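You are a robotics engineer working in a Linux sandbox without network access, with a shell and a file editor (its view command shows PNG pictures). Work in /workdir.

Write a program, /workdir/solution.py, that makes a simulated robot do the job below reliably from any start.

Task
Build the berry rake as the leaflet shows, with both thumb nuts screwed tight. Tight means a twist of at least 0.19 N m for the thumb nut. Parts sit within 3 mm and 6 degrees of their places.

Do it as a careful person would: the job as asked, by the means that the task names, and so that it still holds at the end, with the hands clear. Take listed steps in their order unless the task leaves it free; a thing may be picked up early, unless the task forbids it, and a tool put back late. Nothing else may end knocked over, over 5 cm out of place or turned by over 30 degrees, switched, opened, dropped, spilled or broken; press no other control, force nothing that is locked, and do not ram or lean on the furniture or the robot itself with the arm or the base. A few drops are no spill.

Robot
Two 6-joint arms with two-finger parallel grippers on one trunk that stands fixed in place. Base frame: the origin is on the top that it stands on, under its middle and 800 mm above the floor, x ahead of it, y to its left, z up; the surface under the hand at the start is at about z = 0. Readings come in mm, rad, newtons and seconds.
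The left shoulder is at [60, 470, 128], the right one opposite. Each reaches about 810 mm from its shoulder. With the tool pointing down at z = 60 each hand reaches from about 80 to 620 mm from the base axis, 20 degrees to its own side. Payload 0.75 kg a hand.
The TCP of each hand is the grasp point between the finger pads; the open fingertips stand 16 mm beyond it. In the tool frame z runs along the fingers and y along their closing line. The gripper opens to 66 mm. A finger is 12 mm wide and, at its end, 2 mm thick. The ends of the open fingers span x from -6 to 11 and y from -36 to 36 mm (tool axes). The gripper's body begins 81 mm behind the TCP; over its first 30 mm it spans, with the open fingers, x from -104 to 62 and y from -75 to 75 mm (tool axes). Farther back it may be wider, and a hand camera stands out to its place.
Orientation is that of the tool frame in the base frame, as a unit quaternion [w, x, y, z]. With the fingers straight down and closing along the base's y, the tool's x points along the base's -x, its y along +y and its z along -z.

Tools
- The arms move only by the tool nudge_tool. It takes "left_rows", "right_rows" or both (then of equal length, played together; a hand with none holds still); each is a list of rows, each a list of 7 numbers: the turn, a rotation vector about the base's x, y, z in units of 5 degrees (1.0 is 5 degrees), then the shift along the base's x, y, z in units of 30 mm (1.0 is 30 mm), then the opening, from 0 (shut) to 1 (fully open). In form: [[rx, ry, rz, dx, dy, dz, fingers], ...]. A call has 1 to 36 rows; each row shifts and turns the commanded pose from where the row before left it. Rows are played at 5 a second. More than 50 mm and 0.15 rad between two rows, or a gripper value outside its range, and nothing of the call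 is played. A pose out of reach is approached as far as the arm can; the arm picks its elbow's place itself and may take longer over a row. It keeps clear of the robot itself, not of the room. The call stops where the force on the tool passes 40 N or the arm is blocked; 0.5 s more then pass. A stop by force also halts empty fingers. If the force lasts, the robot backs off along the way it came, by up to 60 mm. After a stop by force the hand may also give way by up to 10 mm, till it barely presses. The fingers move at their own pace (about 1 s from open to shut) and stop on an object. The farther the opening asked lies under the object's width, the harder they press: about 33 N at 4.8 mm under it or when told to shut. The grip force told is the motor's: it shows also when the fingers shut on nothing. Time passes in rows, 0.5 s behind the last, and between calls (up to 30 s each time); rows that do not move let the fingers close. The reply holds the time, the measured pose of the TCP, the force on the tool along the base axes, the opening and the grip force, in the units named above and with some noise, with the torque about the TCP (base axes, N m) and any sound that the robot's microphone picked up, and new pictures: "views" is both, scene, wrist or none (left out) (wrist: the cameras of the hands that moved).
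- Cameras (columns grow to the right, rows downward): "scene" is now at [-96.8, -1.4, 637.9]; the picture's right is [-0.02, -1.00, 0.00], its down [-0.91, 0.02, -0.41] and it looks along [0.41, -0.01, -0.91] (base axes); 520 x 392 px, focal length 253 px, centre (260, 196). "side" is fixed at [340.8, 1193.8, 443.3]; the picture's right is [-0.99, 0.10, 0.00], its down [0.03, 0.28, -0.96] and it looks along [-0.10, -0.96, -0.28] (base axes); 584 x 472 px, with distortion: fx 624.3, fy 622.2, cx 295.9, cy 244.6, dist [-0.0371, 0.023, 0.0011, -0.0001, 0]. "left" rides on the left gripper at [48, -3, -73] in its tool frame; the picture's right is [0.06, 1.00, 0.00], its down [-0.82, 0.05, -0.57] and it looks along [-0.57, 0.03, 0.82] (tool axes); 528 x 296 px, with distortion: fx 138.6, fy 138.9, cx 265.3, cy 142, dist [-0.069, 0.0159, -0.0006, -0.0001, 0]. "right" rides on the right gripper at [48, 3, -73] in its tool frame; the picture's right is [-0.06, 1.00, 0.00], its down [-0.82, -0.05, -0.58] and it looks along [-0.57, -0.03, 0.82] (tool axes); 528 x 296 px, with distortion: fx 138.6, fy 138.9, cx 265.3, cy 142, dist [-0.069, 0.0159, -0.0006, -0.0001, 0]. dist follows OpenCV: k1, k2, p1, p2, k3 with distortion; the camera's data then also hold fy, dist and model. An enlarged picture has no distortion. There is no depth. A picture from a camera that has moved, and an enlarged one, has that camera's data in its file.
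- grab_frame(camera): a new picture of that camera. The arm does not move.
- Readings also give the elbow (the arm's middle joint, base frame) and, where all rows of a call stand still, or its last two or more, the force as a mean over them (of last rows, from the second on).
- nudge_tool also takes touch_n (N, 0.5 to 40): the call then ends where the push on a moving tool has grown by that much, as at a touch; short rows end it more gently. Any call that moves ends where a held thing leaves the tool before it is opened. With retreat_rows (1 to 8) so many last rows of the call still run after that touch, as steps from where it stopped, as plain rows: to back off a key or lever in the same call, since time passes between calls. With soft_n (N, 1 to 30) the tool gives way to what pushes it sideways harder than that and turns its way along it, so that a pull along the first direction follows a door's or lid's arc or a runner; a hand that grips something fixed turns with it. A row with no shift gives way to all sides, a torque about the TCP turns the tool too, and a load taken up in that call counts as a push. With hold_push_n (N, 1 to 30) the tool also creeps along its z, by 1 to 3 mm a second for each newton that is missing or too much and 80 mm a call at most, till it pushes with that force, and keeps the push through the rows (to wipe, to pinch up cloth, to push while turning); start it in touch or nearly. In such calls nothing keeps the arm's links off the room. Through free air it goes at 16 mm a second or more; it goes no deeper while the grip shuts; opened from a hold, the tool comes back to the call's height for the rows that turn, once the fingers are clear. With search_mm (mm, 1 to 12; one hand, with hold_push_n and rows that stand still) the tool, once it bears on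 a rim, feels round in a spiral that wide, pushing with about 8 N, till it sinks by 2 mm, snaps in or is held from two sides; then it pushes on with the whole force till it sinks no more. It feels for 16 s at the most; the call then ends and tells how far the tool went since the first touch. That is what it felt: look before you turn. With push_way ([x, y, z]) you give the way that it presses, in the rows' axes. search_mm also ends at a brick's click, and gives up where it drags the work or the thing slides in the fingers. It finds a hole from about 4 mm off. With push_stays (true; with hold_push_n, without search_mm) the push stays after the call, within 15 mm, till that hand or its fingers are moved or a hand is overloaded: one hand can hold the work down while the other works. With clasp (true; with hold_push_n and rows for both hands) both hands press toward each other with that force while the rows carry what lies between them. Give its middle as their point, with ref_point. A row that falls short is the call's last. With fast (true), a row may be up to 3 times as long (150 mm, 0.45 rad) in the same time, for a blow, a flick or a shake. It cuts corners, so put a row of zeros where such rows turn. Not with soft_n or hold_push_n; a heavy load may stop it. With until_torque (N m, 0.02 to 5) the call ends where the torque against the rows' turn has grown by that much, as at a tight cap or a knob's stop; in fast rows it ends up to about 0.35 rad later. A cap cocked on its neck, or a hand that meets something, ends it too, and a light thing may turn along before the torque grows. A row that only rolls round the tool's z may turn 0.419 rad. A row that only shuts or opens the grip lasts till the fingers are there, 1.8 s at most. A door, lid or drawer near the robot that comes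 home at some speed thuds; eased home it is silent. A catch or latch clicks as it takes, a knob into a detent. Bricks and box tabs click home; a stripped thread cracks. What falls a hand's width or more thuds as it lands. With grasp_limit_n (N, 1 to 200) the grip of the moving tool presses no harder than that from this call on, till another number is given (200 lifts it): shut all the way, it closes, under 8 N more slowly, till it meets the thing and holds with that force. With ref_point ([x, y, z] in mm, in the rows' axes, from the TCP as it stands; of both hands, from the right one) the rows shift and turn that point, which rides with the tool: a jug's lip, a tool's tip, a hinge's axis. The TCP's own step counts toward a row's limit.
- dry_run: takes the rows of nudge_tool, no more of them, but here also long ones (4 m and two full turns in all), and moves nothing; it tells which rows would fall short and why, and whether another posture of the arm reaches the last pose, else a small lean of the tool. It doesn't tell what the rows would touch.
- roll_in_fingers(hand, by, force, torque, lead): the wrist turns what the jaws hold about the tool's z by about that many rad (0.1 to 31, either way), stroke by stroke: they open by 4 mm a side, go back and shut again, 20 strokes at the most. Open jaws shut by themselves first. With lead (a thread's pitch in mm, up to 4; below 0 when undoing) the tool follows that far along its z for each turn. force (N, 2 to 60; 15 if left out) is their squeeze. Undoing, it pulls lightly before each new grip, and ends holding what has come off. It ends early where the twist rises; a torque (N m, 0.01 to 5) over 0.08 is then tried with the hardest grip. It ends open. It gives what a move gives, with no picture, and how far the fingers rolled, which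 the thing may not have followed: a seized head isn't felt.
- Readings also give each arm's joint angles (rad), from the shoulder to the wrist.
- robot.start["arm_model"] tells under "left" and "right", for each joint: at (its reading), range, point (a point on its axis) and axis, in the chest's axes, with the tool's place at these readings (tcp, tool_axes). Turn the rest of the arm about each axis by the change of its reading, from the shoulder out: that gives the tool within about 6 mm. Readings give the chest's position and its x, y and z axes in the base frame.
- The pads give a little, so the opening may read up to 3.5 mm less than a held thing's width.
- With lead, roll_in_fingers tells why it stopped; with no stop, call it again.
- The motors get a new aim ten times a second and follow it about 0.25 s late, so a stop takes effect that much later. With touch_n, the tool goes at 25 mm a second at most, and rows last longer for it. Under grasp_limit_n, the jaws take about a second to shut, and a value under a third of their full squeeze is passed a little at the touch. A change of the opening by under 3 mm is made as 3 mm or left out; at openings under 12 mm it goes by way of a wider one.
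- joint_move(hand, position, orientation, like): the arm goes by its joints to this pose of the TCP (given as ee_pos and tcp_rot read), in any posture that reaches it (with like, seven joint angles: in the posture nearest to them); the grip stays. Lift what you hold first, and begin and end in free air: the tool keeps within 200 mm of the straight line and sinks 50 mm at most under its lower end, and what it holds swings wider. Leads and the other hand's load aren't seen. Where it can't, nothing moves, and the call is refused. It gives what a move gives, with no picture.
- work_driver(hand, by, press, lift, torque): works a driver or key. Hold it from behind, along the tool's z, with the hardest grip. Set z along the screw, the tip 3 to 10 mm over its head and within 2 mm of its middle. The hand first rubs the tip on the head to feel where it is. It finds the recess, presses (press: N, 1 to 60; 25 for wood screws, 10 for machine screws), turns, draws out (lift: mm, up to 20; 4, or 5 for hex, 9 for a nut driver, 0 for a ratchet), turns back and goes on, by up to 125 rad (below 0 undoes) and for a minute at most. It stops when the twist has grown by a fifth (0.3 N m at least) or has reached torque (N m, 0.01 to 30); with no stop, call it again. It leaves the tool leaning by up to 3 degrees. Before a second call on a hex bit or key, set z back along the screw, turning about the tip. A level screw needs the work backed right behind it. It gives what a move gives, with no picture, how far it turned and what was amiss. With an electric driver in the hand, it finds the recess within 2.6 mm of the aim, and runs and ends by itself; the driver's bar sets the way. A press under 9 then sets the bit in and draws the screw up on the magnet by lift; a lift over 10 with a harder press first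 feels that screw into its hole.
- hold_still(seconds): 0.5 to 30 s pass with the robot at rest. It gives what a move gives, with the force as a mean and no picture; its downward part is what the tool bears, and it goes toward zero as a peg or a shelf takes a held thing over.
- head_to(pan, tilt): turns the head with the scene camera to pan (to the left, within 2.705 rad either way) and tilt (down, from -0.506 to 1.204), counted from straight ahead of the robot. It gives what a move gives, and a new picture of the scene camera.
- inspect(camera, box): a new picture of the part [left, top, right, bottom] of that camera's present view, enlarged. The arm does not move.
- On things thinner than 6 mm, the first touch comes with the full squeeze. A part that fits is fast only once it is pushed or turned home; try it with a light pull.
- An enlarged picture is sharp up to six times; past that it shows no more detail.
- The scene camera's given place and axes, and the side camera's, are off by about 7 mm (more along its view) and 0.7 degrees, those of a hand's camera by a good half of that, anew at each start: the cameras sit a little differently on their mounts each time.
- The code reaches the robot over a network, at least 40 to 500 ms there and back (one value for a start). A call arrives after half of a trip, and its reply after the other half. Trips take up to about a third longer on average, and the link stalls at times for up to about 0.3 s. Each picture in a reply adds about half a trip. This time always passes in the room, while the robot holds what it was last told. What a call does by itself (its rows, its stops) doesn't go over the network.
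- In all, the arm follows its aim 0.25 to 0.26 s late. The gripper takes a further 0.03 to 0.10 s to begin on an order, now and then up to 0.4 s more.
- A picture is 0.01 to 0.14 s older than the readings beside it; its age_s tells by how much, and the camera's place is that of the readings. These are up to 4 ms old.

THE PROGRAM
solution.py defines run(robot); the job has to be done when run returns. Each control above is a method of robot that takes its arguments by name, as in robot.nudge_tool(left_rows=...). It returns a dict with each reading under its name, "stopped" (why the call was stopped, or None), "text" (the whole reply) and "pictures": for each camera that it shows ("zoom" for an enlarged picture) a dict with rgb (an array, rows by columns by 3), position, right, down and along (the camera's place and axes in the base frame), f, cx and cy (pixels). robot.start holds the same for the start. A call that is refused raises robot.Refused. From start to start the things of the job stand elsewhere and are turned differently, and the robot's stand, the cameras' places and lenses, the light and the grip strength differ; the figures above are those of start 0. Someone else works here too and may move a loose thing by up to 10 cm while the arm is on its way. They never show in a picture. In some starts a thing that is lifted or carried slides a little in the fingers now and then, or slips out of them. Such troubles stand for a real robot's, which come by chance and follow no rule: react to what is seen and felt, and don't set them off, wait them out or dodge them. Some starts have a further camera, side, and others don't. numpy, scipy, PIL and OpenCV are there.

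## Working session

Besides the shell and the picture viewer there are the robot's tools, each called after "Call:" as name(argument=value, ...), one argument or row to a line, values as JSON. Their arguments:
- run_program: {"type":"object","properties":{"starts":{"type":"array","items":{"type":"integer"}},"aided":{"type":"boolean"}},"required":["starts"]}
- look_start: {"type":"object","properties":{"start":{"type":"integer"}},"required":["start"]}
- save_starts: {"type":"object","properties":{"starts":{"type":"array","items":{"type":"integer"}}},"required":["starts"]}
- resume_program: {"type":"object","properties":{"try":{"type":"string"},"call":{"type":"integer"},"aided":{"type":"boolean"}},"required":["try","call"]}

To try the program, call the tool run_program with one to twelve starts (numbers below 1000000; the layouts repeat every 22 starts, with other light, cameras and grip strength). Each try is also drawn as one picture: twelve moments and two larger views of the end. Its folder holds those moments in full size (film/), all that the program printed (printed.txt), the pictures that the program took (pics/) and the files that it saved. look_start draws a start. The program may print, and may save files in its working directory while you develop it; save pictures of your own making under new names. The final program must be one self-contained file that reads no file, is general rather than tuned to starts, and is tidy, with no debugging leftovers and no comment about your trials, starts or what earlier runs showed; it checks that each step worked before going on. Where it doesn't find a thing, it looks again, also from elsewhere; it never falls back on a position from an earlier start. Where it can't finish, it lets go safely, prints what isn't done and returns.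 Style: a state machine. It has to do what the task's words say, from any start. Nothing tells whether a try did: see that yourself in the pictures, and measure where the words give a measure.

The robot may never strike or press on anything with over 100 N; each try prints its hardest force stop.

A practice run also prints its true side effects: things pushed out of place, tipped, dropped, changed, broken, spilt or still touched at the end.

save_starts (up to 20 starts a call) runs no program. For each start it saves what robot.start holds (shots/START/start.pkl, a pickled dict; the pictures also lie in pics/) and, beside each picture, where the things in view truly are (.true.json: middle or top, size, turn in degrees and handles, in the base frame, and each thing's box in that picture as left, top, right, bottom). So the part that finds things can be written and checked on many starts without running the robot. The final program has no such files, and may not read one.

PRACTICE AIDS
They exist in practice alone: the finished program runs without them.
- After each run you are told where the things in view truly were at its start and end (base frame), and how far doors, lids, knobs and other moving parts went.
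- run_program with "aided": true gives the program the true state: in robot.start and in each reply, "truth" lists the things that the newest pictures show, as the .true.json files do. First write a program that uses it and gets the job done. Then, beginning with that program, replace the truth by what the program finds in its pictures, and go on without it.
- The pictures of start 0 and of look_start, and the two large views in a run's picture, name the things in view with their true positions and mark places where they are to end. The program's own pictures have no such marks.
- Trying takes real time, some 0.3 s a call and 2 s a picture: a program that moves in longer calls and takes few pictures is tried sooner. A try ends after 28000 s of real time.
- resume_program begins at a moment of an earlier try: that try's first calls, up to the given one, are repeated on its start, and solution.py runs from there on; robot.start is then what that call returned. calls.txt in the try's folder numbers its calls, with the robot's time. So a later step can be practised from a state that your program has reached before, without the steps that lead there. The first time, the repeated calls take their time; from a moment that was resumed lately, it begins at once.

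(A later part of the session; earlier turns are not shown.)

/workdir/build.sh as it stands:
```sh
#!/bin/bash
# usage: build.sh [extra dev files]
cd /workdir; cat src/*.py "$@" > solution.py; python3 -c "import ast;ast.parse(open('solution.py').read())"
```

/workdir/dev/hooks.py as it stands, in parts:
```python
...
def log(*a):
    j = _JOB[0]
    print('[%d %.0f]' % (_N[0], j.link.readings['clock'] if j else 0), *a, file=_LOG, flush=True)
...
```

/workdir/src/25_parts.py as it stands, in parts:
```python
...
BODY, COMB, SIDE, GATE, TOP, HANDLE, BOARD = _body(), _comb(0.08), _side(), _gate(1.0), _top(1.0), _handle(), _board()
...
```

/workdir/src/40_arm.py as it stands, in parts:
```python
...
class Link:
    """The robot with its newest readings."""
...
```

Call:
run_program(
  starts=[129,130,131,133,134,135,137,138,139,140,141,154],
)

```text
start 129: the program ran to its end; ended at 1197 s after 971 calls; force stops 0; side effects: none; picture: runs/044_start129/film.png
truly, at the start (base frame, mm): steel comb middle [263.0, -105.0, 20.0], turned -90.0 degrees; red side middle [383.0, -15.0, 41.0], turned -90.0 degrees; red side middle [328.0, -15.0, 41.0], turned -90.0 degrees; blue gate middle [223.0, -405.0, 30.0], turned -90.0 degrees; top board middle [363.0, -427.0, 28.0], turned -90.0 degrees; rake handle middle [346.0, -555.0, 42.0], turned 0.0 degrees; thumb nut middle [302.0, 136.0, 8.0], turned 45.0 degrees; thumb nut middle [293.0, 0.0, 21.0], turned -62.0 degrees; rake body middle [330.0, -255.0, 62.0], turned -90.0 degrees; measuring jug middle [475.0, 440.0, 73.0], turned 0.0 degrees; ball of twine middle [321.0, 335.0, 35.0], turned -89.0 degrees; rake parts board middle [298.0, -255.0, 15.0], turned -90.0 degrees; potting scoop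 middle [220.0, 407.0, 21.0], turned -95.0 degrees; plant label middle [328.0, 435.0, 1.0], turned -90.0 degrees; berry rake leaflet middle [525.0, -355.0, 133.0], turned -90.0 degrees; grow bag rim middle [129.0, 836.0, 193.0]
truly, at the end (base frame, mm): steel comb middle [247.0, -245.0, 30.0], turned -96.0 degrees; red side middle [301.0, -185.0, 51.0], turned -6.0 degrees; red side middle [287.0, -315.0, 51.0], turned -6.0 degrees; blue gate middle [305.0, -252.0, 60.0], turned -96.0 degrees; top board middle [326.0, -253.0, 84.0], turned -96.0 degrees; rake handle middle [340.0, -255.0, 118.0], turned -95.0 degrees; thumb nut middle [345.0, -205.0, 103.0], turned -42.0 degrees; thumb nut middle [335.0, -305.0, 102.0], turned 148.0 degrees; potting scoop middle [220.0, 407.0, 21.0], turned -95.0 degrees; small spray bottle middle [270.0, -685.0, 112.0], turned 110.0 degrees; ball of twine middle [321.0, 335.0, 35.0], turned -89.0 degrees; plant label middle [328.0, 435.0, 1.0], turned -90.0 degrees; measuring jug middle [475.0, 440.0, 73.0], turned 0.0 degrees; rake body middle [326.0, -254.0, 62.0], turned -96.0 degrees; rake parts board middle [298.0, -255.0, 15.0], turned -90.0 degrees; grow bag rim middle [129.0, 836.0, 193.0]
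truly, parts that move: small spray bottle trigger turns from 0 (shut) to 20 (open) degrees: -0 at the start, -0 to -0 on the way, -0 at the end
the comb sits 0.6 mm and 0.7 degrees off its place
the near side sits 0.7 mm and 0.4 degrees off its place
the far side sits 1.0 mm and 0.5 degrees off its place
the gate sits 1.0 mm and 0.4 degrees off its place
the top sits 0.7 mm and 0.3 degrees off its place
the handle sits 1.8 mm and 0.4 degrees off its place
the first nut sits 0.7 mm and 0.2 degrees off its place
the right nut is tight, 0.1 mm over its place
the second nut sits 1.0 mm and 0.1 degrees off its place
the left nut is tight, 0.1 mm over its place
the rake is built and both nuts are tight

start 130: the program ran to its end; ended at 2312 s after 1544 calls; force stops 0; side effects: none; picture: runs/044_start130/film.png
truly, at the start (base frame, mm): steel comb middle [263.0, -5.0, 20.0], turned -90.0 degrees; red side middle [383.0, 85.0, 41.0], turned -90.0 degrees; red side middle [328.0, 85.0, 41.0], turned -90.0 degrees; blue gate middle [223.0, -305.0, 30.0], turned -90.0 degrees; top board middle [363.0, -327.0, 28.0], turned -90.0 degrees; rake handle middle [346.0, -455.0, 42.0], turned 0.0 degrees; thumb nut middle [138.0, 60.0, 8.0], turned 107.0 degrees; thumb nut middle [220.0, 127.0, 21.0], turned 93.0 degrees; rake body middle [330.0, -155.0, 62.0], turned -90.0 degrees; rake parts board middle [298.0, -155.0, 15.0], turned -90.0 degrees; pouch top middle [519.0, 243.0, 127.0]; berry rake leaflet middle [525.0, -255.0, 133.0], turned -90.0 degrees; mycorrhizae pouch middle [459.0, 278.0, 54.0], turned -121.0 degrees; worm castings sack middle [643.0, 129.0, 106.0], turned -125.0 degrees; sack top middle [704.0, 105.0, 332.0]; small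 spray bottle middle [270.0, -585.0, 112.0], turned 110.0 degrees
truly, at the end (base frame, mm): steel comb middle [246.0, -142.0, 30.0], turned -94.0 degrees; red side middle [297.0, -80.0, 51.0], turned -5.0 degrees; red side middle [287.0, -211.0, 51.0], turned -4.0 degrees; blue gate middle [304.0, -146.0, 60.0], turned -94.0 degrees; top board middle [324.0, -147.0, 84.0], turned -94.0 degrees; rake handle middle [340.0, -149.0, 118.0], turned -94.0 degrees; thumb nut middle [343.0, -99.0, 103.0], turned -121.0 degrees; thumb nut middle [335.0, -199.0, 102.0], turned -113.0 degrees; small spray bottle trigger middle [280.0, -614.0, 180.0], turned to -0.0 degrees (shut 0.0, open 20.0); small spray bottle middle [270.0, -585.0, 112.0], turned 110.0 degrees; ball of twine middle [322.0, 441.0, 35.0], turned -86.0 degrees; potting scoop middle [224.0, 548.0, 21.0], turned -86.0 degrees; plant label middle [328.0, 535.0, 1.0], turned -90.0 degrees; measuring jug middle [475.0, 540.0, 73.0], turned 0.0 degrees; mycorrhizae pouch middle [459.0, 278.0, 54.0], turned -121.0 degrees; pouch top middle [519.0, 243.0, 127.0]
truly, parts that move: small spray bottle trigger turns from 0 (shut) to 20 (open) degrees: -0 at the start, -0 to -0 on the way, -0 at the end
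the comb sits 0.9 mm and 0.6 degrees off its place
the near side sits 0.4 mm and 0.4 degrees off its place
the far side sits 0.6 mm and 0.2 degrees off its place
the gate sits 0.7 mm and 0.3 degrees off its place
the top sits 0.5 mm and 0.5 degrees off its place
the handle sits 0.6 mm and 0.5 degrees off its place
pick: the first nut is not where it was
pick: no clear way
pick: the right arm has not followed
pick: the right arm has not followed
pick: the right arm has not followed
pick: the right arm has not followed
pick: the right arm has not followed
the second nut sits 0.9 mm and 0.2 degrees off its place
the right nut is tight, 0.4 mm over its place
pick: the right arm has not followed
pick: the right arm has not followed
pick: the right arm has not followed
pick: the right arm has not followed
pick: the right arm has not followed
pick: the right arm has not followed
pick: the right arm has not followed
pick: the right arm has not followed
pick: the left arm has not followed
pick: the right arm has not followed
the first nut sits 1.4 mm and 0.2 degrees off its place
the left nut is tight, 0.6 mm over its place
the rake is built and both nuts are tight

start 131: the program ran to its end; ended at 1107 s after 892 calls; force stops 0; side effects: none; picture: runs/044_start131/film.png
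truly, at the start (base frame, mm): steel comb middle [263.0, -105.0, 20.0], turned -90.0 degrees; red side middle [383.0, -15.0, 41.0], turned -90.0 degrees; red side middle [328.0, -15.0, 41.0], turned -90.0 degrees; blue gate middle [223.0, -405.0, 30.0], turned -90.0 degrees; top board middle [363.0, -427.0, 28.0], turned -90.0 degrees; rake handle middle [346.0, -555.0, 42.0], turned 0.0 degrees; thumb nut middle [268.0, 17.0, 21.0], turned -141.0 degrees; thumb nut middle [208.0, -2.0, 21.0], turned -11.0 degrees; berry rake leaflet middle [525.0, -355.0, 133.0], turned -90.0 degrees; pouch top middle [519.0, 143.0, 127.0]; mycorrhizae pouch middle [459.0, 178.0, 54.0], turned -121.0 degrees; rake body middle [330.0, -255.0, 62.0], turned -90.0 degrees; rake parts board middle [298.0, -255.0, 15.0], turned -90.0 degrees; small spray bottle trigger middle [280.0, -714.0, 180.0], turned to -0.0 degrees (shut 0.0, open 20.0); small spray bottle middle [270.0, -685.0, 112.0], turned 110.0 degrees; worm castings sack middle [643.0, 29.0, 106.0], turned -125.0 degrees
truly, at the end (base frame, mm): steel comb middle [251.0, -241.0, 30.0], turned -97.0 degrees; red side middle [304.0, -182.0, 51.0], turned -6.0 degrees; red side middle [289.0, -312.0, 51.0], turned -7.0 degrees; blue gate middle [308.0, -248.0, 60.0], turned -97.0 degrees; top board middle [329.0, -251.0, 84.0], turned -96.0 degrees; rake handle middle [343.0, -252.0, 118.0], turned -96.0 degrees; thumb nut middle [349.0, -202.0, 103.0], turned -11.0 degrees; thumb nut middle [337.0, -302.0, 102.0], turned 124.0 degrees; small spray bottle middle [270.0, -685.0, 112.0], turned 110.0 degrees; potting scoop middle [214.0, 326.0, 21.0], turned -79.0 degrees; ball of twine middle [332.0, 348.0, 35.0],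 turned -96.0 degrees; plant label middle [328.0, 435.0, 1.0], turned -90.0 degrees; measuring jug middle [475.0, 440.0, 73.0], turned 0.0 degrees; rake body middle [329.0, -251.0, 62.0], turned -97.0 degrees; rake parts board middle [298.0, -255.0, 15.0], turned -90.0 degrees; grow bag rim middle [129.0, 836.0, 193.0]
truly, parts that move: small spray bottle trigger turns from 0 (shut) to 20 (open) degrees: -0 at the start, -0 to -0 on the way, -0 at the end
the comb sits 1.0 mm and 0.3 degrees off its place
the near side sits 0.4 mm and 0.2 degrees off its place
the far side sits 0.7 mm and 0.3 degrees off its place
the gate sits 1.3 mm and 0.3 degrees off its place
the top sits 0.8 mm and 0.5 degrees off its place
the handle sits 1.1 mm and 0.2 degrees off its place
the first nut sits 1.0 mm and 0.2 degrees off its place
the right nut is tight, 0.1 mm over its place
the second nut sits 0.7 mm and 0.3 degrees off its place
the left nut is tight, 0.1 mm over its place
the rake is built and both nuts are tight

start 133: the program ran to its end; ended at 1485 s after 927 calls; force stops 0; side effects: none; picture: runs/044_start133/film.png
truly, at the start (base frame, mm): steel comb middle [227.0, -75.0, 20.0], turned -90.0 degrees; red side middle [383.0, -15.0, 41.0], turned -90.0 degrees; red side middle [328.0, -15.0, 41.0], turned -90.0 degrees; blue gate middle [223.0, -405.0, 30.0], turned -90.0 degrees; top board middle [363.0, -427.0, 28.0], turned -90.0 degrees; rake handle middle [346.0, -555.0, 42.0], turned 0.0 degrees; thumb nut middle [263.0, 126.0, 8.0], turned 93.0 degrees; thumb nut middle [287.0, 8.0, 21.0], turned -174.0 degrees; rake body middle [330.0, -255.0, 62.0], turned -90.0 degrees; measuring jug middle [475.0, 440.0, 73.0],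 turned 0.0 degrees; ball of twine middle [326.0, 346.0, 35.0], turned -88.0 degrees; rake parts board middle [298.0, -255.0, 15.0], turned -90.0 degrees; plant label middle [328.0, 435.0, 1.0], turned -90.0 degrees; potting scoop middle [215.0, 364.0, 21.0], turned -91.0 degrees; berry rake leaflet middle [525.0, -355.0, 133.0], turned -90.0 degrees; measuring spoon middle [510.0, 306.0, 4.0], turned -25.0 degrees
truly, at the end (base frame, mm): steel comb middle [249.0, -248.0, 30.0], turned -92.0 degrees; red side middle [297.0, -185.0, 51.0], turned -1.0 degrees; red side middle [294.0, -315.0, 51.0], turned -1.0 degrees; blue gate middle [306.0, -249.0, 60.0], turned -92.0 degrees; top board middle [327.0, -251.0, 84.0], turned -91.0 degrees; rake handle middle [342.0, -251.0, 118.0], turned -91.0 degrees; thumb nut middle [344.0, -201.0, 103.0], turned -98.0 degrees; thumb nut middle [341.0, -301.0, 102.0], turned 5.0 degrees; small spray bottle middle [270.0, -685.0, 112.0], turned 110.0 degrees; potting scoop middle [215.0, 364.0, 21.0], turned -91.0 degrees; ball of twine middle [326.0, 346.0, 35.0], turned -88.0 degrees; plant label middle [328.0, 435.0, 1.0], turned -90.0 degrees; measuring jug middle [475.0, 440.0, 73.0], turned 0.0 degrees; rake body middle [328.0, -251.0, 62.0], turned -91.0 degrees; rake parts board middle [298.0, -255.0, 15.0], turned -90.0 degrees; grow bag rim middle [129.0, 836.0, 193.0]
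truly, parts that move: small spray bottle trigger turns from 0 (shut) to 20 (open) degrees: -0 at the start, -0 to -0 on the way, -0 at the end
the comb sits 0.9 mm and 0.5 degrees off its place
the near side sits 0.9 mm and 0.4 degrees off its place
the far side sits 1.0 mm and 0.3 degrees off its place
the gate sits 0.4 mm and 0.2 degrees off its place
the top sits 0.6 mm and 0.2 degrees off its place
the handle sits 1.3 mm and 0.5 degrees off its place
the first nut sits 0.7 mm and 0.2 degrees off its place
the right nut is tight, -0.1 mm over its place
the second nut sits 0.9 mm and 0.1 degrees off its place
the left nut is tight, 0.7 mm over its place
the rake is built and both nuts are tight

start 134: the program ran to its end; ended at 1316 s after 1062 calls; force stops 0; side effects: none; picture: runs/044_start134/film.png
truly, at the start (base frame, mm): steel comb middle [263.0, 45.0, 20.0], turned -90.0 degrees; red side middle [383.0, 135.0, 41.0], turned -90.0 degrees; red side middle [328.0, 135.0, 41.0], turned -90.0 degrees; blue gate middle [223.0, -255.0, 30.0], turned -90.0 degrees; top board middle [363.0, -277.0, 28.0], turned -90.0 degrees; rake handle middle [346.0, -405.0, 42.0], turned 0.0 degrees; thumb nut middle [169.0, 158.0, 8.0], turned -155.0 degrees; thumb nut middle [318.0, 278.0, 8.0], turned -63.0 degrees; rake body middle [331.0, -105.0, 62.0], turned -90.0 degrees; rake parts board middle [298.0, -105.0, 15.0], turned -90.0 degrees; berry rake leaflet middle [525.0, -205.0, 133.0], turned -90.0 degrees; pouch top middle [519.0, 293.0, 127.0]; mycorrhizae pouch middle [459.0, 328.0, 54.0], turned -121.0 degrees; small spray bottle middle [270.0, -535.0, 112.0], turned 110.0 degrees; worm castings sack middle [643.0, 179.0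, 106.0], turned -125.0 degrees; sack top middle [704.0, 155.0, 332.0]
truly, at the end (base frame, mm): steel comb middle [247.0, -87.0, 30.0], turned -99.0 degrees; red side middle [303.0, -29.0, 51.0], turned -9.0 degrees; red side middle [283.0, -159.0, 51.0], turned -9.0 degrees; blue gate middle [305.0, -95.0, 60.0], turned -99.0 degrees; top board middle [325.0, -99.0, 84.0], turned -98.0 degrees; rake handle middle [339.0, -101.0, 118.0], turned -99.0 degrees; thumb nut middle [332.0, -151.0, 102.0], turned 57.0 degrees; thumb nut middle [347.0, -52.0, 103.0], turned 45.0 degrees; small spray bottle middle [270.0, -535.0, 112.0], turned 110.0 degrees; potting scoop middle [218.0, 455.0, 21.0], turned -94.0 degrees; ball of twine middle [335.0, 480.0, 35.0], turned -90.0 degrees; plant label middle [328.0, 585.0, 1.0], turned -90.0 degrees; measuring jug middle [475.0, 590.0, 73.0], turned 0.0 degrees; mycorrhizae pouch middle [459.0, 328.0, 54.0], turned -121.0 degrees; pouch top middle [519.0, 293.0, 127.0]; measuring spoon middle [510.0, 456.0, 4.0], turned -25.0 degrees
the comb sits 0.6 mm and 0.3 degrees off its place
the near side sits 0.6 mm and 0.5 degrees off its place
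the near side sits 0.8 mm and 0.4 degrees off its place
the far side sits 0.7 mm and 0.4 degrees off its place
the gate sits 0.8 mm and 0.4 degrees off its place
the top sits 0.3 mm and 0.4 degrees off its place
the handle sits 0.7 mm and 0.2 degrees off its place
the first nut sits 0.9 mm and 0.1 degrees off its place
the right nut is tight, 0.1 mm over its place
the second nut sits 1.0 mm and 0.1 degrees off its place
the left nut is tight, 0.8 mm over its place
the rake is built and both nuts are tight

start 135: the program ran to its end; ended at 1538 s after 1161 calls; force stops 0; side effects: none; picture: runs/044_start135/film.png
truly, at the start (base frame, mm): steel comb middle [216.0, 124.0, 20.0], turned 98.0 degrees; red side middle [383.0, 185.0, 41.0], turned -90.0 degrees; red side middle [328.0, 185.0, 41.0], turned -90.0 degrees; blue gate middle [223.0, -205.0, 30.0], turned -90.0 degrees; top board middle [363.0, -227.0, 28.0], turned -90.0 degrees; rake handle middle [346.0, -355.0, 42.0], turned 0.0 degrees; thumb nut middle [249.0, 288.0, 21.0], turned -153.0 degrees; thumb nut middle [245.0, 345.0, 8.0], turned 45.0 degrees; pouch top middle [519.0, 343.0, 127.0]; rake body middle [330.0, -55.0, 62.0], turned -90.0 degrees; mycorrhizae pouch middle [459.0, 378.0, 54.0], turned -121.0 degrees; rake parts board middle [298.0, -55.0, 15.0], turned -90.0 degrees; berry rake leaflet middle [525.0, -155.0, 133.0], turned -90.0 degrees; worm castings sack middle [643.0, 229.0, 106.0], turned -125.0 degrees; ball of twine middle [316.0, 535.0, 35.0], turned -95.0 degrees; sack top middle [704.0, 205.0, 332.0]
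truly, at the end (base frame, mm): steel comb middle [248.0, -35.0, 30.0], turned -94.0 degrees; red side middle [299.0, 27.0, 51.0], turned -4.0 degrees; red side middle [289.0, -103.0, 51.0], turned -4.0 degrees; blue gate middle [304.0, -40.0, 60.0], turned -94.0 degrees; top board middle [325.0, -41.0, 84.0], turned -94.0 degrees; rake handle middle [340.0, -41.0, 118.0], turned -94.0 degrees; thumb nut middle [344.0, 8.0, 103.0], turned -99.0 degrees; thumb nut middle [337.0, -92.0, 102.0], turned 143.0 degrees; small spray bottle trigger middle [280.0, -514.0, 180.0], turned to -0.0 degrees (shut 0.0, open 20.0); small spray bottle middle [270.0, -485.0, 112.0], turned 110.0 degrees; ball of twine middle [316.0, 535.0, 35.0], turned -95.0 degrees; potting scoop middle [212.0, 636.0, 21.0], turned -93.0 degrees; mycorrhizae pouch middle [459.0, 378.0, 54.0], turned -121.0 degrees; plant label middle [328.0, 635.0, 1.0], turned -90.0 degrees; pouch top middle [519.0, 343.0, 127.0]; measuring jug middle [475.0, 640.0, 73.0], turned 0.0 degrees
truly, parts that move: small spray bottle trigger turns from 0 (shut) to 20 (open) degrees: -0 at the start, -0 to -0 on the way, -0 at the end
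pick: the comb is not where it was
fit: the right arm was stopped: stopped in row 20 (right hand): the held thing left the tool; the commanded pose is now the measured one
the comb sits 1.0 mm and 0.4 degrees off its place
the near side sits 1.1 mm and 0.6 degrees off its place
the near side sits 1.0 mm and 0.4 degrees off its place
the far side sits 1.0 mm and 0.6 degrees off its place
the gate sits 0.9 mm and 0.4 degrees off its place
the top sits 0.8 mm and 0.4 degrees off its place
the handle sits 0.7 mm and 0.3 degrees off its place
the first nut sits 0.8 mm and 0.4 degrees off its place
the right nut is tight, -0.0 mm over its place
the second nut sits 1.1 mm and 0.1 degrees off its place
the left nut is tight, 0.3 mm over its place
the rake is built and both nuts are tight

start 137: the program ran to its end; ended at 1580 s after 952 calls; force stops 0; side effects: none; picture: runs/044_start137/film.png
truly, at the start (base frame, mm): steel comb middle [236.0, -4.0, 20.0], turned -10.0 degrees; red side middle [383.0, 85.0, 41.0], turned -90.0 degrees; red side middle [328.0, 85.0, 41.0], turned -90.0 degrees; blue gate middle [223.0, -305.0, 30.0], turned -90.0 degrees; top board middle [363.0, -327.0, 28.0], turned -90.0 degrees; rake handle middle [346.0, -455.0, 42.0], turned 0.0 degrees; thumb nut middle [174.0, 114.0, 11.0], turned 175.0 degrees; thumb nut middle [128.0, 72.0, 8.0], turned 140.0 degrees; rake body middle [330.0, -155.0, 62.0], turned -90.0 degrees; rake parts board middle [298.0, -155.0, 15.0], turned -90.0 degrees; pouch top middle [519.0, 243.0, 127.0]; berry rake leaflet middle [525.0, -255.0, 133.0], turned -90.0 degrees; mycorrhizae pouch middle [459.0, 278.0, 54.0], turned -121.0 degrees; small spray bottle trigger middle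 [280.0, -614.0, 180.0], turned to -0.0 degrees (shut 0.0, open 20.0); worm castings sack middle [643.0, 129.0, 106.0], turned -125.0 degrees; small spray bottle middle [270.0, -585.0, 112.0], turned 110.0 degrees
truly, at the end (base frame, mm): steel comb middle [249.0, -133.0, 30.0], turned -99.0 degrees; red side middle [306.0, -75.0, 51.0], turned -9.0 degrees; red side middle [285.0, -204.0, 51.0], turned -9.0 degrees; blue gate middle [306.0, -142.0, 60.0], turned -99.0 degrees; top board middle [327.0, -145.0, 84.0], turned -99.0 degrees; rake handle middle [342.0, -147.0, 118.0], turned -99.0 degrees; thumb nut middle [349.0, -98.0, 103.0], turned -164.0 degrees; thumb nut middle [333.0, -197.0, 102.0], turned -119.0 degrees; small spray bottle middle [270.0, -585.0, 112.0], turned 110.0 degrees; potting scoop middle [222.0, 462.0, 21.0], turned -90.0 degrees; ball of twine middle [314.0, 433.0, 35.0], turned -94.0 degrees; plant label middle [328.0, 535.0, 1.0], turned -90.0 degrees; measuring jug middle [475.0, 540.0, 73.0], turned 0.0 degrees; mycorrhizae pouch middle [459.0, 278.0, 54.0], turned -121.0 degrees; pouch top middle [519.0, 243.0, 127.0]; berry rake leaflet middle [525.0, -255.0, 133.0], turned -90.0 degrees
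truly, parts that move: small spray bottle trigger turns from 0 (shut) to 20 (open) degrees: -0 at the start, -0 to -0 on the way, -0 at the end
the comb sits 1.2 mm and 0.9 degrees off its place
the near side sits 0.4 mm and 0.3 degrees off its place
the far side sits 0.4 mm and 0.2 degrees off its place
the gate sits 1.3 mm and 0.5 degrees off its place
the top sits 0.8 mm and 0.7 degrees off its place
the handle sits 0.5 mm and 0.6 degrees off its place
the first nut sits 0.6 mm and 0.1 degrees off its place
the right nut is tight, -0.2 mm over its place
the second nut sits 0.8 mm and 0.1 degrees off its place
the left nut is tight, 0.3 mm over its place
the rake is built and both nuts are tight

start 138: the program ran to its end; ended at 1302 s after 1108 calls; force stops 0; side effects: none; picture: runs/044_start138/film.png
truly, at the start (base frame, mm): steel comb middle [150.0, 203.0, 12.0], turned -92.0 degrees; red side middle [383.0, 185.0, 41.0], turned -90.0 degrees; red side middle [328.0, 185.0, 41.0], turned -90.0 degrees; blue gate middle [223.0, -205.0, 30.0], turned -90.0 degrees; top board middle [363.0, -227.0, 28.0], turned -90.0 degrees; rake handle middle [346.0, -355.0, 42.0], turned 0.0 degrees; thumb nut middle [271.0, 293.0, 21.0], turned -51.0 degrees; thumb nut middle [278.0, 99.0, 21.0], turned 29.0 degrees; rake body middle [330.0, -55.0, 62.0], turned -90.0 degrees; rake parts board middle [298.0, -55.0, 15.0], turned -90.0 degrees; pouch top middle [519.0, 343.0, 127.0]; mycorrhizae pouch middle [459.0, 378.0, 54.0], turned -121.0 degrees; berry rake leaflet middle [525.0, -155.0, 133.0], turned -90.0 degrees; ball of twine middle [316.0, 525.0, 35.0], turned -93.0 degrees; worm castings sack middle [643.0, 229.0, 106.0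], turned -125.0 degrees; measuring spoon middle [510.0, 506.0, 4.0], turned -25.0 degrees
truly, at the end (base frame, mm): steel comb middle [248.0, -37.0, 30.0], turned -93.0 degrees; red side middle [297.0, 27.0, 51.0], turned -2.0 degrees; red side middle [291.0, -104.0, 51.0], turned -2.0 degrees; blue gate middle [305.0, -39.0, 60.0], turned -92.0 degrees; top board middle [326.0, -40.0, 84.0], turned -92.0 degrees; rake handle middle [341.0, -40.0, 118.0], turned -92.0 degrees; thumb nut middle [339.0, -91.0, 102.0], turned -136.0 degrees; thumb nut middle [343.0, 9.0, 103.0], turned 117.0 degrees; small spray bottle trigger middle [280.0, -514.0, 180.0], turned to -0.0 degrees (shut 0.0, open 20.0); small spray bottle middle [270.0, -485.0, 112.0], turned 110.0 degrees; ball of twine middle [316.0, 525.0, 35.0], turned -93.0 degrees; potting scoop middle [209.0, 598.0, 21.0], turned -92.0 degrees; mycorrhizae pouch middle [459.0, 378.0, 54.0], turned -121.0 degrees; plant label middle [325.0, 625.0, 1.0], turned -92.0 degrees; pouch top middle [519.0, 343.0, 127.0]; measuring jug middle [475.0, 640.0, 73.0], turned 0.0 degrees
truly, parts that move: small spray bottle trigger turns from 0 (shut) to 20 (open) degrees: -0 at the start, -0 to -0 on the way, -0 at the end
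the comb sits 0.9 mm and 0.6 degrees off its place
the near side sits 0.7 mm and 0.3 degrees off its place
the near side sits 0.6 mm and 0.7 degrees off its place
the far side sits 1.0 mm and 0.5 degrees off its place
the gate sits 0.8 mm and 0.3 degrees off its place
the top sits 0.5 mm and 0.3 degrees off its place
the handle sits 0.4 mm and 0.2 degrees off its place
the first nut sits 0.8 mm and 0.1 degrees off its place
the right nut is tight, 0.1 mm over its place
the second nut sits 0.7 mm and 0.2 degrees off its place
the left nut is tight, 0.3 mm over its place
the rake is built and both nuts are tight

start 139: the program ran to its end; ended at 1234 s after 999 calls; force stops 0; side effects: none; picture: runs/044_start139/film.png
truly, at the start (base frame, mm): steel comb middle [245.0, 39.0, 20.0], turned 10.0 degrees; red side middle [383.0, 85.0, 41.0], turned -90.0 degrees; red side middle [328.0, 85.0, 41.0], turned -90.0 degrees; blue gate middle [223.0, -305.0, 30.0], turned -90.0 degrees; top board middle [363.0, -327.0, 28.0], turned -90.0 degrees; rake handle middle [346.0, -455.0, 42.0], turned 0.0 degrees; thumb nut middle [154.0, 89.0, 8.0], turned 137.0 degrees; thumb nut middle [283.0, 171.0, 21.0], turned -5.0 degrees; rake body middle [330.0, -155.0, 62.0], turned -90.0 degrees; rake parts board middle [298.0, -155.0, 15.0], turned -90.0 degrees; berry rake leaflet middle [525.0, -255.0, 133.0], turned -90.0 degrees; pouch top middle [519.0, 243.0, 127.0]; mycorrhizae pouch middle [459.0, 278.0, 54.0], turned -121.0 degrees; small spray bottle trigger middle [280.0, -614.0, 180.0], turned to -0.0 degrees (shut 0.0, open 20.0); small spray bottle middle [270.0, -585.0, 112.0], turned 110.0 degrees; worm castings sack middle [643.0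, 129.0, 106.0], turned -125.0 degrees
truly, at the end (base frame, mm): steel comb middle [253.0, -143.0, 30.0], turned -94.0 degrees; red side middle [304.0, -80.0, 51.0], turned -4.0 degrees; red side middle [296.0, -211.0, 51.0], turned -4.0 degrees; blue gate middle [310.0, -148.0, 60.0], turned 87.0 degrees; top board middle [332.0, -147.0, 84.0], turned -93.0 degrees; rake handle middle [347.0, -149.0, 118.0], turned -93.0 degrees; thumb nut middle [343.0, -199.0, 102.0], turned -83.0 degrees; thumb nut middle [350.0, -99.0, 103.0], turned -172.0 degrees; small spray bottle trigger middle [280.0, -614.0, 180.0], turned to -0.0 degrees (shut 0.0, open 20.0); small spray bottle middle [270.0, -585.0, 112.0], turned 110.0 degrees; potting scoop middle [229.0, 423.0, 21.0], turned -93.0 degrees; ball of twine middle [331.0, 440.0, 35.0], turned -93.0 degrees; plant label middle [328.0, 535.0, 1.0], turned -90.0 degrees; measuring jug middle [475.0, 540.0, 73.0], turned 0.0 degrees; mycorrhizae pouch middle [459.0, 278.0, 54.0], turned -121.0 degrees; pouch top middle [519.0, 243.0, 127.0]
truly, parts that move: small spray bottle trigger turns from 0 (shut) to 20 (open) degrees: -0 at the start, -0 to -0 on the way, -0 at the end
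the comb sits 1.2 mm and 0.5 degrees off its place
the near side sits 0.2 mm and 0.3 degrees off its place
the far side sits 1.0 mm and 0.2 degrees off its place
the gate sits 0.3 mm and 0.4 degrees off its place
the top sits 0.9 mm and 0.1 degrees off its place
the handle sits 0.9 mm and 0.3 degrees off its place
the second nut sits 0.7 mm and 0.1 degrees off its place
the right nut is tight, -0.0 mm over its place
the first nut sits 1.0 mm and 0.0 degrees off its place
the left nut is tight, 0.5 mm over its place
the rake is built and both nuts are tight

start 140: the program ran to its end; ended at 1397 s after 1015 calls; force stops 0; side effects: none; picture: runs/044_start140/film.png
truly, at the start (base frame, mm): steel comb middle [238.0, 2.0, 20.0], turned 109.0 degrees; red side middle [383.0, 85.0, 41.0], turned -90.0 degrees; red side middle [328.0, 85.0, 41.0], turned -90.0 degrees; blue gate middle [223.0, -305.0, 30.0], turned -90.0 degrees; top board middle [363.0, -327.0, 28.0], turned -90.0 degrees; rake handle middle [346.0, -455.0, 42.0], turned 0.0 degrees; thumb nut middle [287.0, 158.0, 21.0], turned 81.0 degrees; thumb nut middle [265.0, 251.0, 8.0], turned 29.0 degrees; rake body middle [331.0, -155.0, 62.0], turned -90.0 degrees; rake parts board middle [298.0, -155.0, 15.0], turned -90.0 degrees; berry rake leaflet middle [525.0, -255.0, 133.0], turned -90.0 degrees; pouch top middle [519.0, 243.0, 127.0]; mycorrhizae pouch middle [459.0, 278.0, 54.0], turned -121.0 degrees; worm castings sack middle [643.0, 129.0, 106.0], turned -125.0 degrees; sack top middle [704.0, 105.0, 332.0]; small spray bottle middle [270.0, -585.0, 112.0], turned 110.0 degrees
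truly, at the end (base frame, mm): steel comb middle [248.0, -137.0, 30.0], turned -98.0 degrees; red side middle [302.0, -79.0, 51.0], turned -8.0 degrees; red side middle [284.0, -209.0, 51.0], turned -8.0 degrees; blue gate middle [305.0, -145.0, 60.0], turned -98.0 degrees; top board middle [325.0, -148.0, 84.0], turned -97.0 degrees; rake handle middle [339.0, -150.0, 118.0], turned -97.0 degrees; thumb nut middle [333.0, -200.0, 102.0], turned -92.0 degrees; thumb nut middle [346.0, -101.0, 103.0], turned 136.0 degrees; small spray bottle trigger middle [280.0, -614.0, 180.0], turned to -0.0 degrees (shut 0.0, open 20.0); small spray bottle middle [270.0, -585.0, 112.0], turned 110.0 degrees; ball of twine middle [335.0, 430.0, 35.0], turned -90.0 degrees; potting scoop middle [223.0, 532.0, 21.0], turned -95.0 degrees; plant label middle [328.0, 535.0, 1.0], turned -90.0 degrees; measuring jug middle [475.0, 540.0, 73.0], turned 0.0 degrees; mycorrhizae pouch middle [459.0, 278.0, 54.0], turned -121.0 degrees; pouch top middle [519.0, 243.0, 127.0]
truly, parts that move: small spray bottle trigger turns from 0 (shut) to 20 (open) degrees: -0 at the start, -0 to -0 on the way, -0 at the end
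the comb sits 0.6 mm and 0.9 degrees off its place
the near side sits 0.4 mm and 0.5 degrees off its place
the far side sits 1.0 mm and 0.2 degrees off its place
the gate sits 0.8 mm and 0.3 degrees off its place
the top sits 0.6 mm and 0.3 degrees off its place
the handle sits 0.9 mm and 0.3 degrees off its place
the first nut sits 0.8 mm and 0.1 degrees off its place
the right nut is tight, 0.5 mm over its place
pick: the second nut is not where it was
the second nut sits 1.0 mm and 0.1 degrees off its place
the left nut is tight, 0.8 mm over its place
the rake is built and both nuts are tight

start 141: the program ran to its end; ended at 1838 s after 1123 calls; force stops 0; side effects: none; picture: runs/044_start141/film.png
truly, at the start (base frame, mm): steel comb middle [263.0, -55.0, 20.0], turned -90.0 degrees; red side middle [383.0, 35.0, 41.0], turned -90.0 degrees; red side middle [328.0, 35.0, 41.0], turned -90.0 degrees; blue gate middle [223.0, -355.0, 30.0], turned -90.0 degrees; top board middle [363.0, -377.0, 28.0], turned -90.0 degrees; rake handle middle [346.0, -505.0, 42.0], turned 0.0 degrees; thumb nut middle [169.0, 51.0, 13.0], turned -109.0 degrees; thumb nut middle [233.0, 167.0, 8.0], turned -20.0 degrees; rake body middle [330.0, -205.0, 62.0], turned -90.0 degrees; rake parts board middle [298.0, -205.0, 15.0], turned -90.0 degrees; berry rake leaflet middle [525.0, -305.0, 133.0], turned -90.0 degrees; pouch top middle [519.0, 193.0, 127.0]; mycorrhizae pouch middle [459.0, 228.0, 54.0], turned -121.0 degrees; worm castings sack middle [643.0, 79.0, 106.0], turned -125.0 degrees; ball of twine middle [322.0, 367.0, 35.0], turned -90.0 degrees; small spray bottle middle [270.0, -635.0, 112.0], turned 110.0 degrees
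truly, at the end (base frame, mm): steel comb middle [262.0, -185.0, 30.0], turned -93.0 degrees; red side middle [311.0, -121.0, 51.0], turned -3.0 degrees; red side middle [305.0, -252.0, 51.0], turned -3.0 degrees; blue gate middle [319.0, -188.0, 60.0], turned -93.0 degrees; top board middle [340.0, -188.0, 84.0], turned -93.0 degrees; rake handle middle [355.0, -189.0, 118.0], turned -92.0 degrees; thumb nut middle [357.0, -139.0, 103.0], turned 170.0 degrees; thumb nut middle [352.0, -239.0, 102.0], turned 178.0 degrees; small spray bottle middle [270.0, -635.0, 112.0], turned 110.0 degrees; potting scoop middle [213.0, 382.0, 21.0], turned -94.0 degrees; ball of twine middle [322.0, 367.0, 35.0], turned -90.0 degrees; plant label middle [328.0, 485.0, 1.0], turned -90.0 degrees; measuring jug middle [475.0, 490.0, 73.0], turned 0.0 degrees; rake parts board middle [298.0, -205.0, 15.0], turned -90.0 degrees; rake body middle [340.0, -188.0, 62.0], turned -93.0 degrees; berry rake leaflet middle [525.0, -305.0, 133.0], turned -90.0 degrees
the comb sits 0.9 mm and 0.3 degrees off its place
the near side sits 0.8 mm and 0.3 degrees off its place
the far side sits 0.4 mm and 0.4 degrees off its place
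the gate sits 1.1 mm and 0.5 degrees off its place
the top sits 0.5 mm and 0.2 degrees off its place
the handle sits 0.6 mm and 0.1 degrees off its place
the first nut sits 0.5 mm and 0.3 degrees off its place
the right nut is tight, -0.2 mm over its place
set_down: no clear way
fit: the right arm was stopped: stopped in row 4 (right hand): the held thing left the tool; the commanded pose is now the measured one
the second nut sits 0.8 mm and 0.1 degrees off its place
the left nut is tight, 0.3 mm over its place
the rake is built and both nuts are tight

start 154: the simulator could not run this start; take another
```

```bash
cd /workdir && md5sum solution.py && ls runs/044_start130 runs/044_start130/film && sed -n '400,412p' runs/044_start130/calls.txt | cut -c1-260; grep -c . runs/044_start130/calls.txt
```

```text
202c57125741b6d4123ee1bede31cb0c  solution.py
runs/044_start130:
calls.txt
film
film.png
pics
printed.txt
solution.py

runs/044_start130/film:
00_0s.png
01_50s.png
02_118s.png
03_188s.png
04_302s.png
05_472s.png
06_757s.png
07_960s.png
08_1182s.png
09_1455s.png
10_1889s.png
11_2312s.png
400 512.2 s inspect
401 514.9 s nudge_tool
402 518.7 s nudge_tool
403 520.2 s nudge_tool
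404 521.0 s nudge_tool
405 521.0 s inspect
406 521.1 s inspect
407 523.2 s nudge_tool
408 524.0 s nudge_tool
409 524.1 s inspect
410 524.2 s inspect
411 529.9 s nudge_tool
412 530.7 s nudge_tool
1544
```

View /workdir/runs/044_start130/film.png

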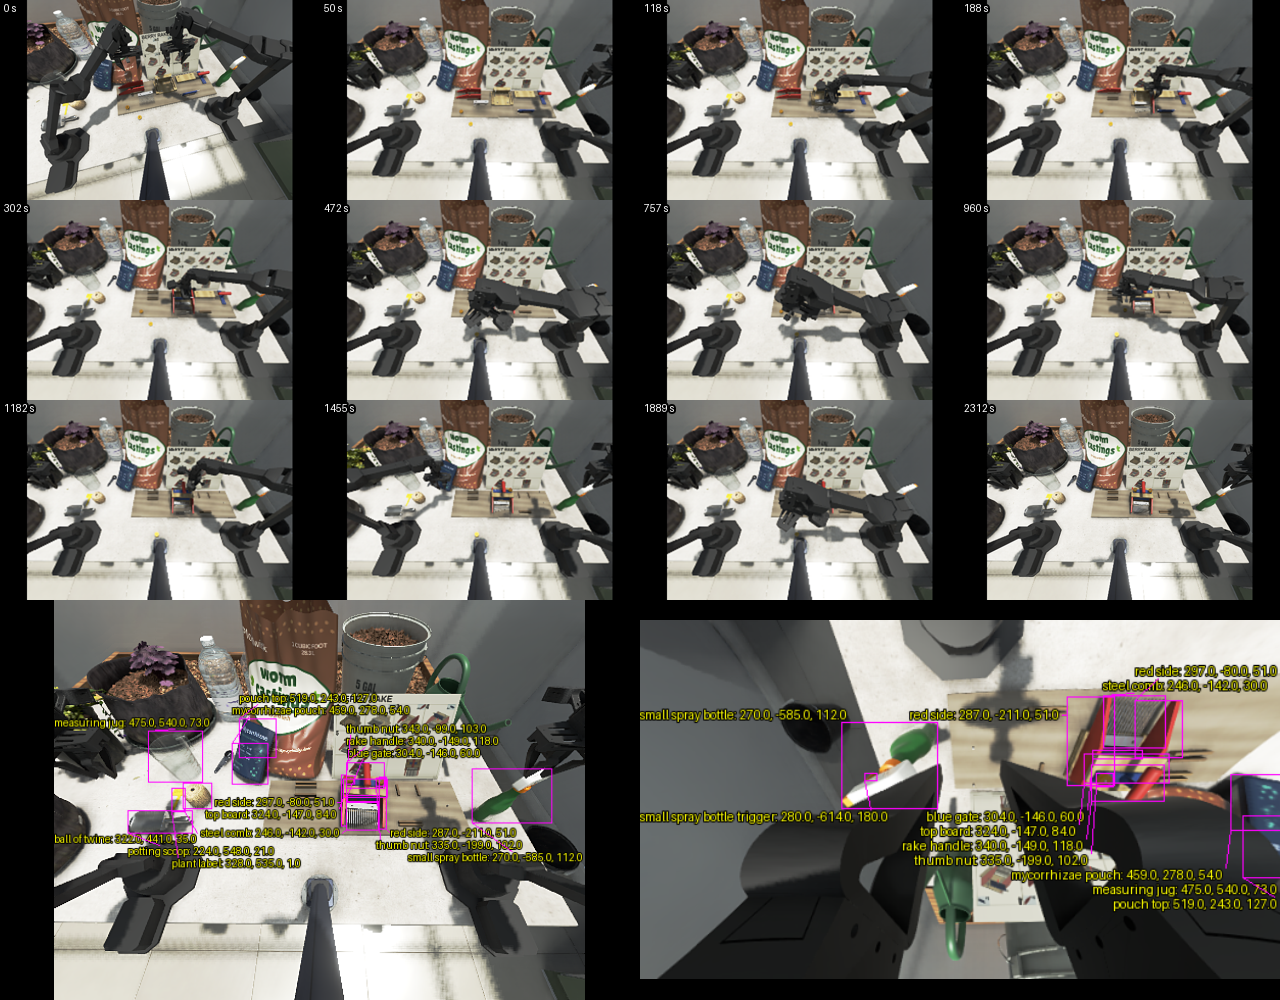

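```bash
cd /workdir && sed -n 118,231p src/30_kinds.py; grep -n "MAST\|TRUNK" src/*.py; sed -n 118,149p src/25_parts.py; cat >> dev/hooks.py <<'EOF'
_call3 = Link.call
def call3(self, tool, **k):
    r = _call3(self, tool, **k)
    if "the robot's body" in r['text']:
        name = 'left' if 'left_rows' in k else 'right'
        log('PRINT BODY', [l for l in r['text'].split('\n') if "robot's body" in l][0][:330], r[name + '_ee_pos'], r[name + '_tcp_rot'], r[name + '_joint angles'])
    return r
Link.call = call3
EOF
./build.sh dev/hooks.py
```

```text
class Part:
    def __init__(self, name, kind):
        self.name, self.kind = name, KINDS[kind]
        self.shape = self.kind.shape
        self.T = None           # where it was last seen
        self.seat = None        # its pose in the body's frame, once it is fitted there
        self.screwed = self.tight = False
        self.leads = []         # where to look first once it is missed
        self.doubtful = False   # whether it may be the other way round than T says

    def loose(self):
        """Whether it is known to lie somewhere outside the rake."""
        return self.T is not None and self.seat is None

    def middle(self):
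        return apply(self.T, self.shape.middle)


class World:
    """The parts board, the rake's body and the parts, in the base frame."""
    MAST = Shape([rod((0, 0, 0), (-45, 0, 640), 32, weight=0), lathe([(50, 0), (50, 25)], weight=0)])

    def __init__(self):
        self.board = self.body = None
        self.other_hand = []    # its shapes, while the hands are near each other
        self.parts = {name: Part(name, name.split()[-1])
                      for name in ('comb', 'near side', 'far side', 'gate', 'top', 'handle', 'first nut', 'second nut')}

    def lay_out(self, board):
        """Expects the parts that have a holder in it."""
        self.board, self.body = board, board @ BODY_HOME
        homes = zip(('near side', 'far side', 'gate', 'top', 'handle'), SIDE_HOMES + (GATE_HOME, TOP_HOME, HANDLE_HOME))
        for name, home in homes:
            self.parts[name].T = board @ home

    def move_body(self, T):
        self.body = T
        for part in self.parts.values():
            if part.seat is not None:
                part.T = T @ part.seat

    def rake(self, without=None):
        """The rake as far as it is built, in the body's frame."""
        fitted = [(p.shape, p.seat) for p in self.parts.values() if p.seat is not None and p is not without]
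        return [(BODY, np.eye(4))] + fitted

    def standing(self, without=None):
        parts = [(p.shape, p.T) for p in self.parts.values() if p.T is not None and p is not without]
        return [(BOARD, self.board), (BODY, self.body)] + parts + self.other_hand

    def of_like_colour(self, part):
        """The other things known that are partly of this part's material."""
        material = part.kind.material
        others = [p for p in self.parts.values() if p is not part and p.T is not None and material in p.kind.colours]
        return [(p.shape, p.T) for p in others] + ([(BODY, self.body)] if material == 'wood' else [])

    def on_board(self, point, margin=0.0):
        return bool(BOARD.solids[0].holds(apply(inv(self.board), [(point[0], point[1], 5)]), margin)[0])

    def levels(self, view, uv, radius):
        """The heights at which a thing of that radius, seen at this pixel, may lie: on board, table or rake."""
        point = view.on_level(uv, BOARD_TOP + 7)
        found = list({BOARD_TOP * self.on_board(point, margin) for margin in (radius, -radius)})
        tops = []
        for shape, seat in self.rake():
            T = self.body @ seat
            for solid in shape.rough:
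                top = apply(T, solid.points)[:, 2].max()
                if solid.holds(apply(inv(T), [view.on_level(uv, top + 7) - (0, 0, 8)]), 2.0)[0]:
                    tops.append(top)
        return found + sorted(set(np.round(tops)))[-2:]

    def landing(self, part, T):
        """The pose T, lowered till the part meets something."""
        while self.clearance(apply(T, part.shape.cloud), part) > 2:
            T = shifted(T, z=-2)
        return T

    def settled(self, part, T):
        """The pose T, put right where it shows a gate that lies about flat on the ground."""
        swing = np.degrees(np.arctan2(-T[2, 0], T[2, 2]))
        off = swing - np.sign(swing) * tilt_of(GATE_FLAT)
        if part.shape is not GATE or abs(off) > 12:
            return T
        flat = twisted(T, np.r_[-np.radians(off) * T[:3, 1], 0, 0, 0], apply(T, GATE.middle))
        gap = self.over_ground(apply(flat, GATE.cloud))
        return shifted(flat, z=-gap) if -8 < gap < 3 else T

    def in_the_way(self, part, T):
        """Whether a part lying at T is on the ground that the finished rake takes up, or hard by it."""
        x, y, _ = apply(inv(self.body) @ T, part.shape.cloud).T
        return bool(((x > -140) & (x < 60) & (np.abs(y) < 84)).any())

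    def in_workspace(self, point):
        x, y, _ = apply(inv(self.board), point)
        return -280 < x < 150 and -400 < y < 520

    def over_ground(self, cloud):
        """How far the points keep over the board and the table."""
        x, y, z = apply(inv(self.board), cloud).T
        return (z - BOARD_TOP * ((np.abs(x) < BOARD.high[0] - 2) & (np.abs(y) < BOARD.high[1] - 2))).min()

    def room(self, cloud, without=None):
        """How far the points keep from the holders, the rake and the parts; below zero where they reach into one."""
        things = [(HOLDERS, self.board)] + self.standing(without)[1:]
        return min(shape.distance(apply(inv(T), cloud)) for shape, T in things)

    def clearance(self, cloud, without=None):
        """How far the points keep from all that stands here, and from the clutter behind and beside the board."""
        local = apply(inv(self.board), cloud)
        x, y, z = local.T
        behind = (127 + 0.6 * z - x).min() / 1.17
        beside = min(np.maximum(y + 385, z - 240).min(), np.maximum(520 - y, z - 120).min())
        return min(z.min(), behind, beside, BOARD.distance(local), self.MAST.distance(cloud), self.room(cloud, without))
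src/30_kinds.py:138:    MAST = Shape([rod((0, 0, 0), (-45, 0, 640), 32, weight=0), lathe([(50, 0), (50, 25)], weight=0)])
src/30_kinds.py:231:        return min(z.min(), behind, beside, BOARD.distance(local), self.MAST.distance(cloud), self.room(cloud, without))
    half = min(5 + 0.345 * back, 28)
    return _lattice((TIP_X - half, TIP_X + half), (0.1 * back, min(1 + 0.47 * back, 26)), (TIP_Z - back,) * 2, 6.0)


TIP_X, TIP_Z = 2.5, 16.0
FINGERS = {k: _finger(k) for k in (1, -1)}
FINGER_MASKS = {k: _finger(k, 0.7) for k in (1, -1)}
FINGER_CLOUD = np.vstack([_finger_slice(back) for back in (0, 3, 7, 12, 18, 24, 30, 37, 45, 55, 65, 78, 90)])
# The rail, the camera, the housing behind and the wrist, each with the step of its lattice.
PALM_BOXES = ((((-20, 25), (-75, 75), (-81, -108)), 16), (((30, 62), (-12, 12), (-62, -100)), 13),
              (((-112, -56), (-24, 24), (-92, -140)), 25), (((-30, 30), (-30, 30), (-120, -220)), 35))
PALM = Shape([box(*spans, weight=0) for spans, _ in PALM_BOXES])
PALM_CLOUD = np.vstack([_lattice(*spans, step) for spans, step in PALM_BOXES])


def gripper_cloud(opening):
    finger = FINGER_CLOUD + (0, opening / 2, 0)
    return np.vstack([finger, finger * (1, -1, 1), PALM_CLOUD])


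def gripper_shapes(tool, opening):
    """The two fingers and the palm, each with its pose."""
    return [(shape, tool @ pose(y=k * opening / 2)) for k, shape in FINGER_MASKS.items()] + [(PALM, tool)]


def grasp(x, y, z, yaw, lean=0.0):
    """The tool's pose with its fingertips at a point, pointing down and leaning about its closing line.

    With yaw 0 the fingers close along y and the hand's camera is on the -x side;
    a lean above 0 moves the wrist to the camera's side.
    """
    return pose(x, y, z, rz=yaw) @ pose(ry=180 - lean) @ pose(-TIP_X, 0, -TIP_Z)
```

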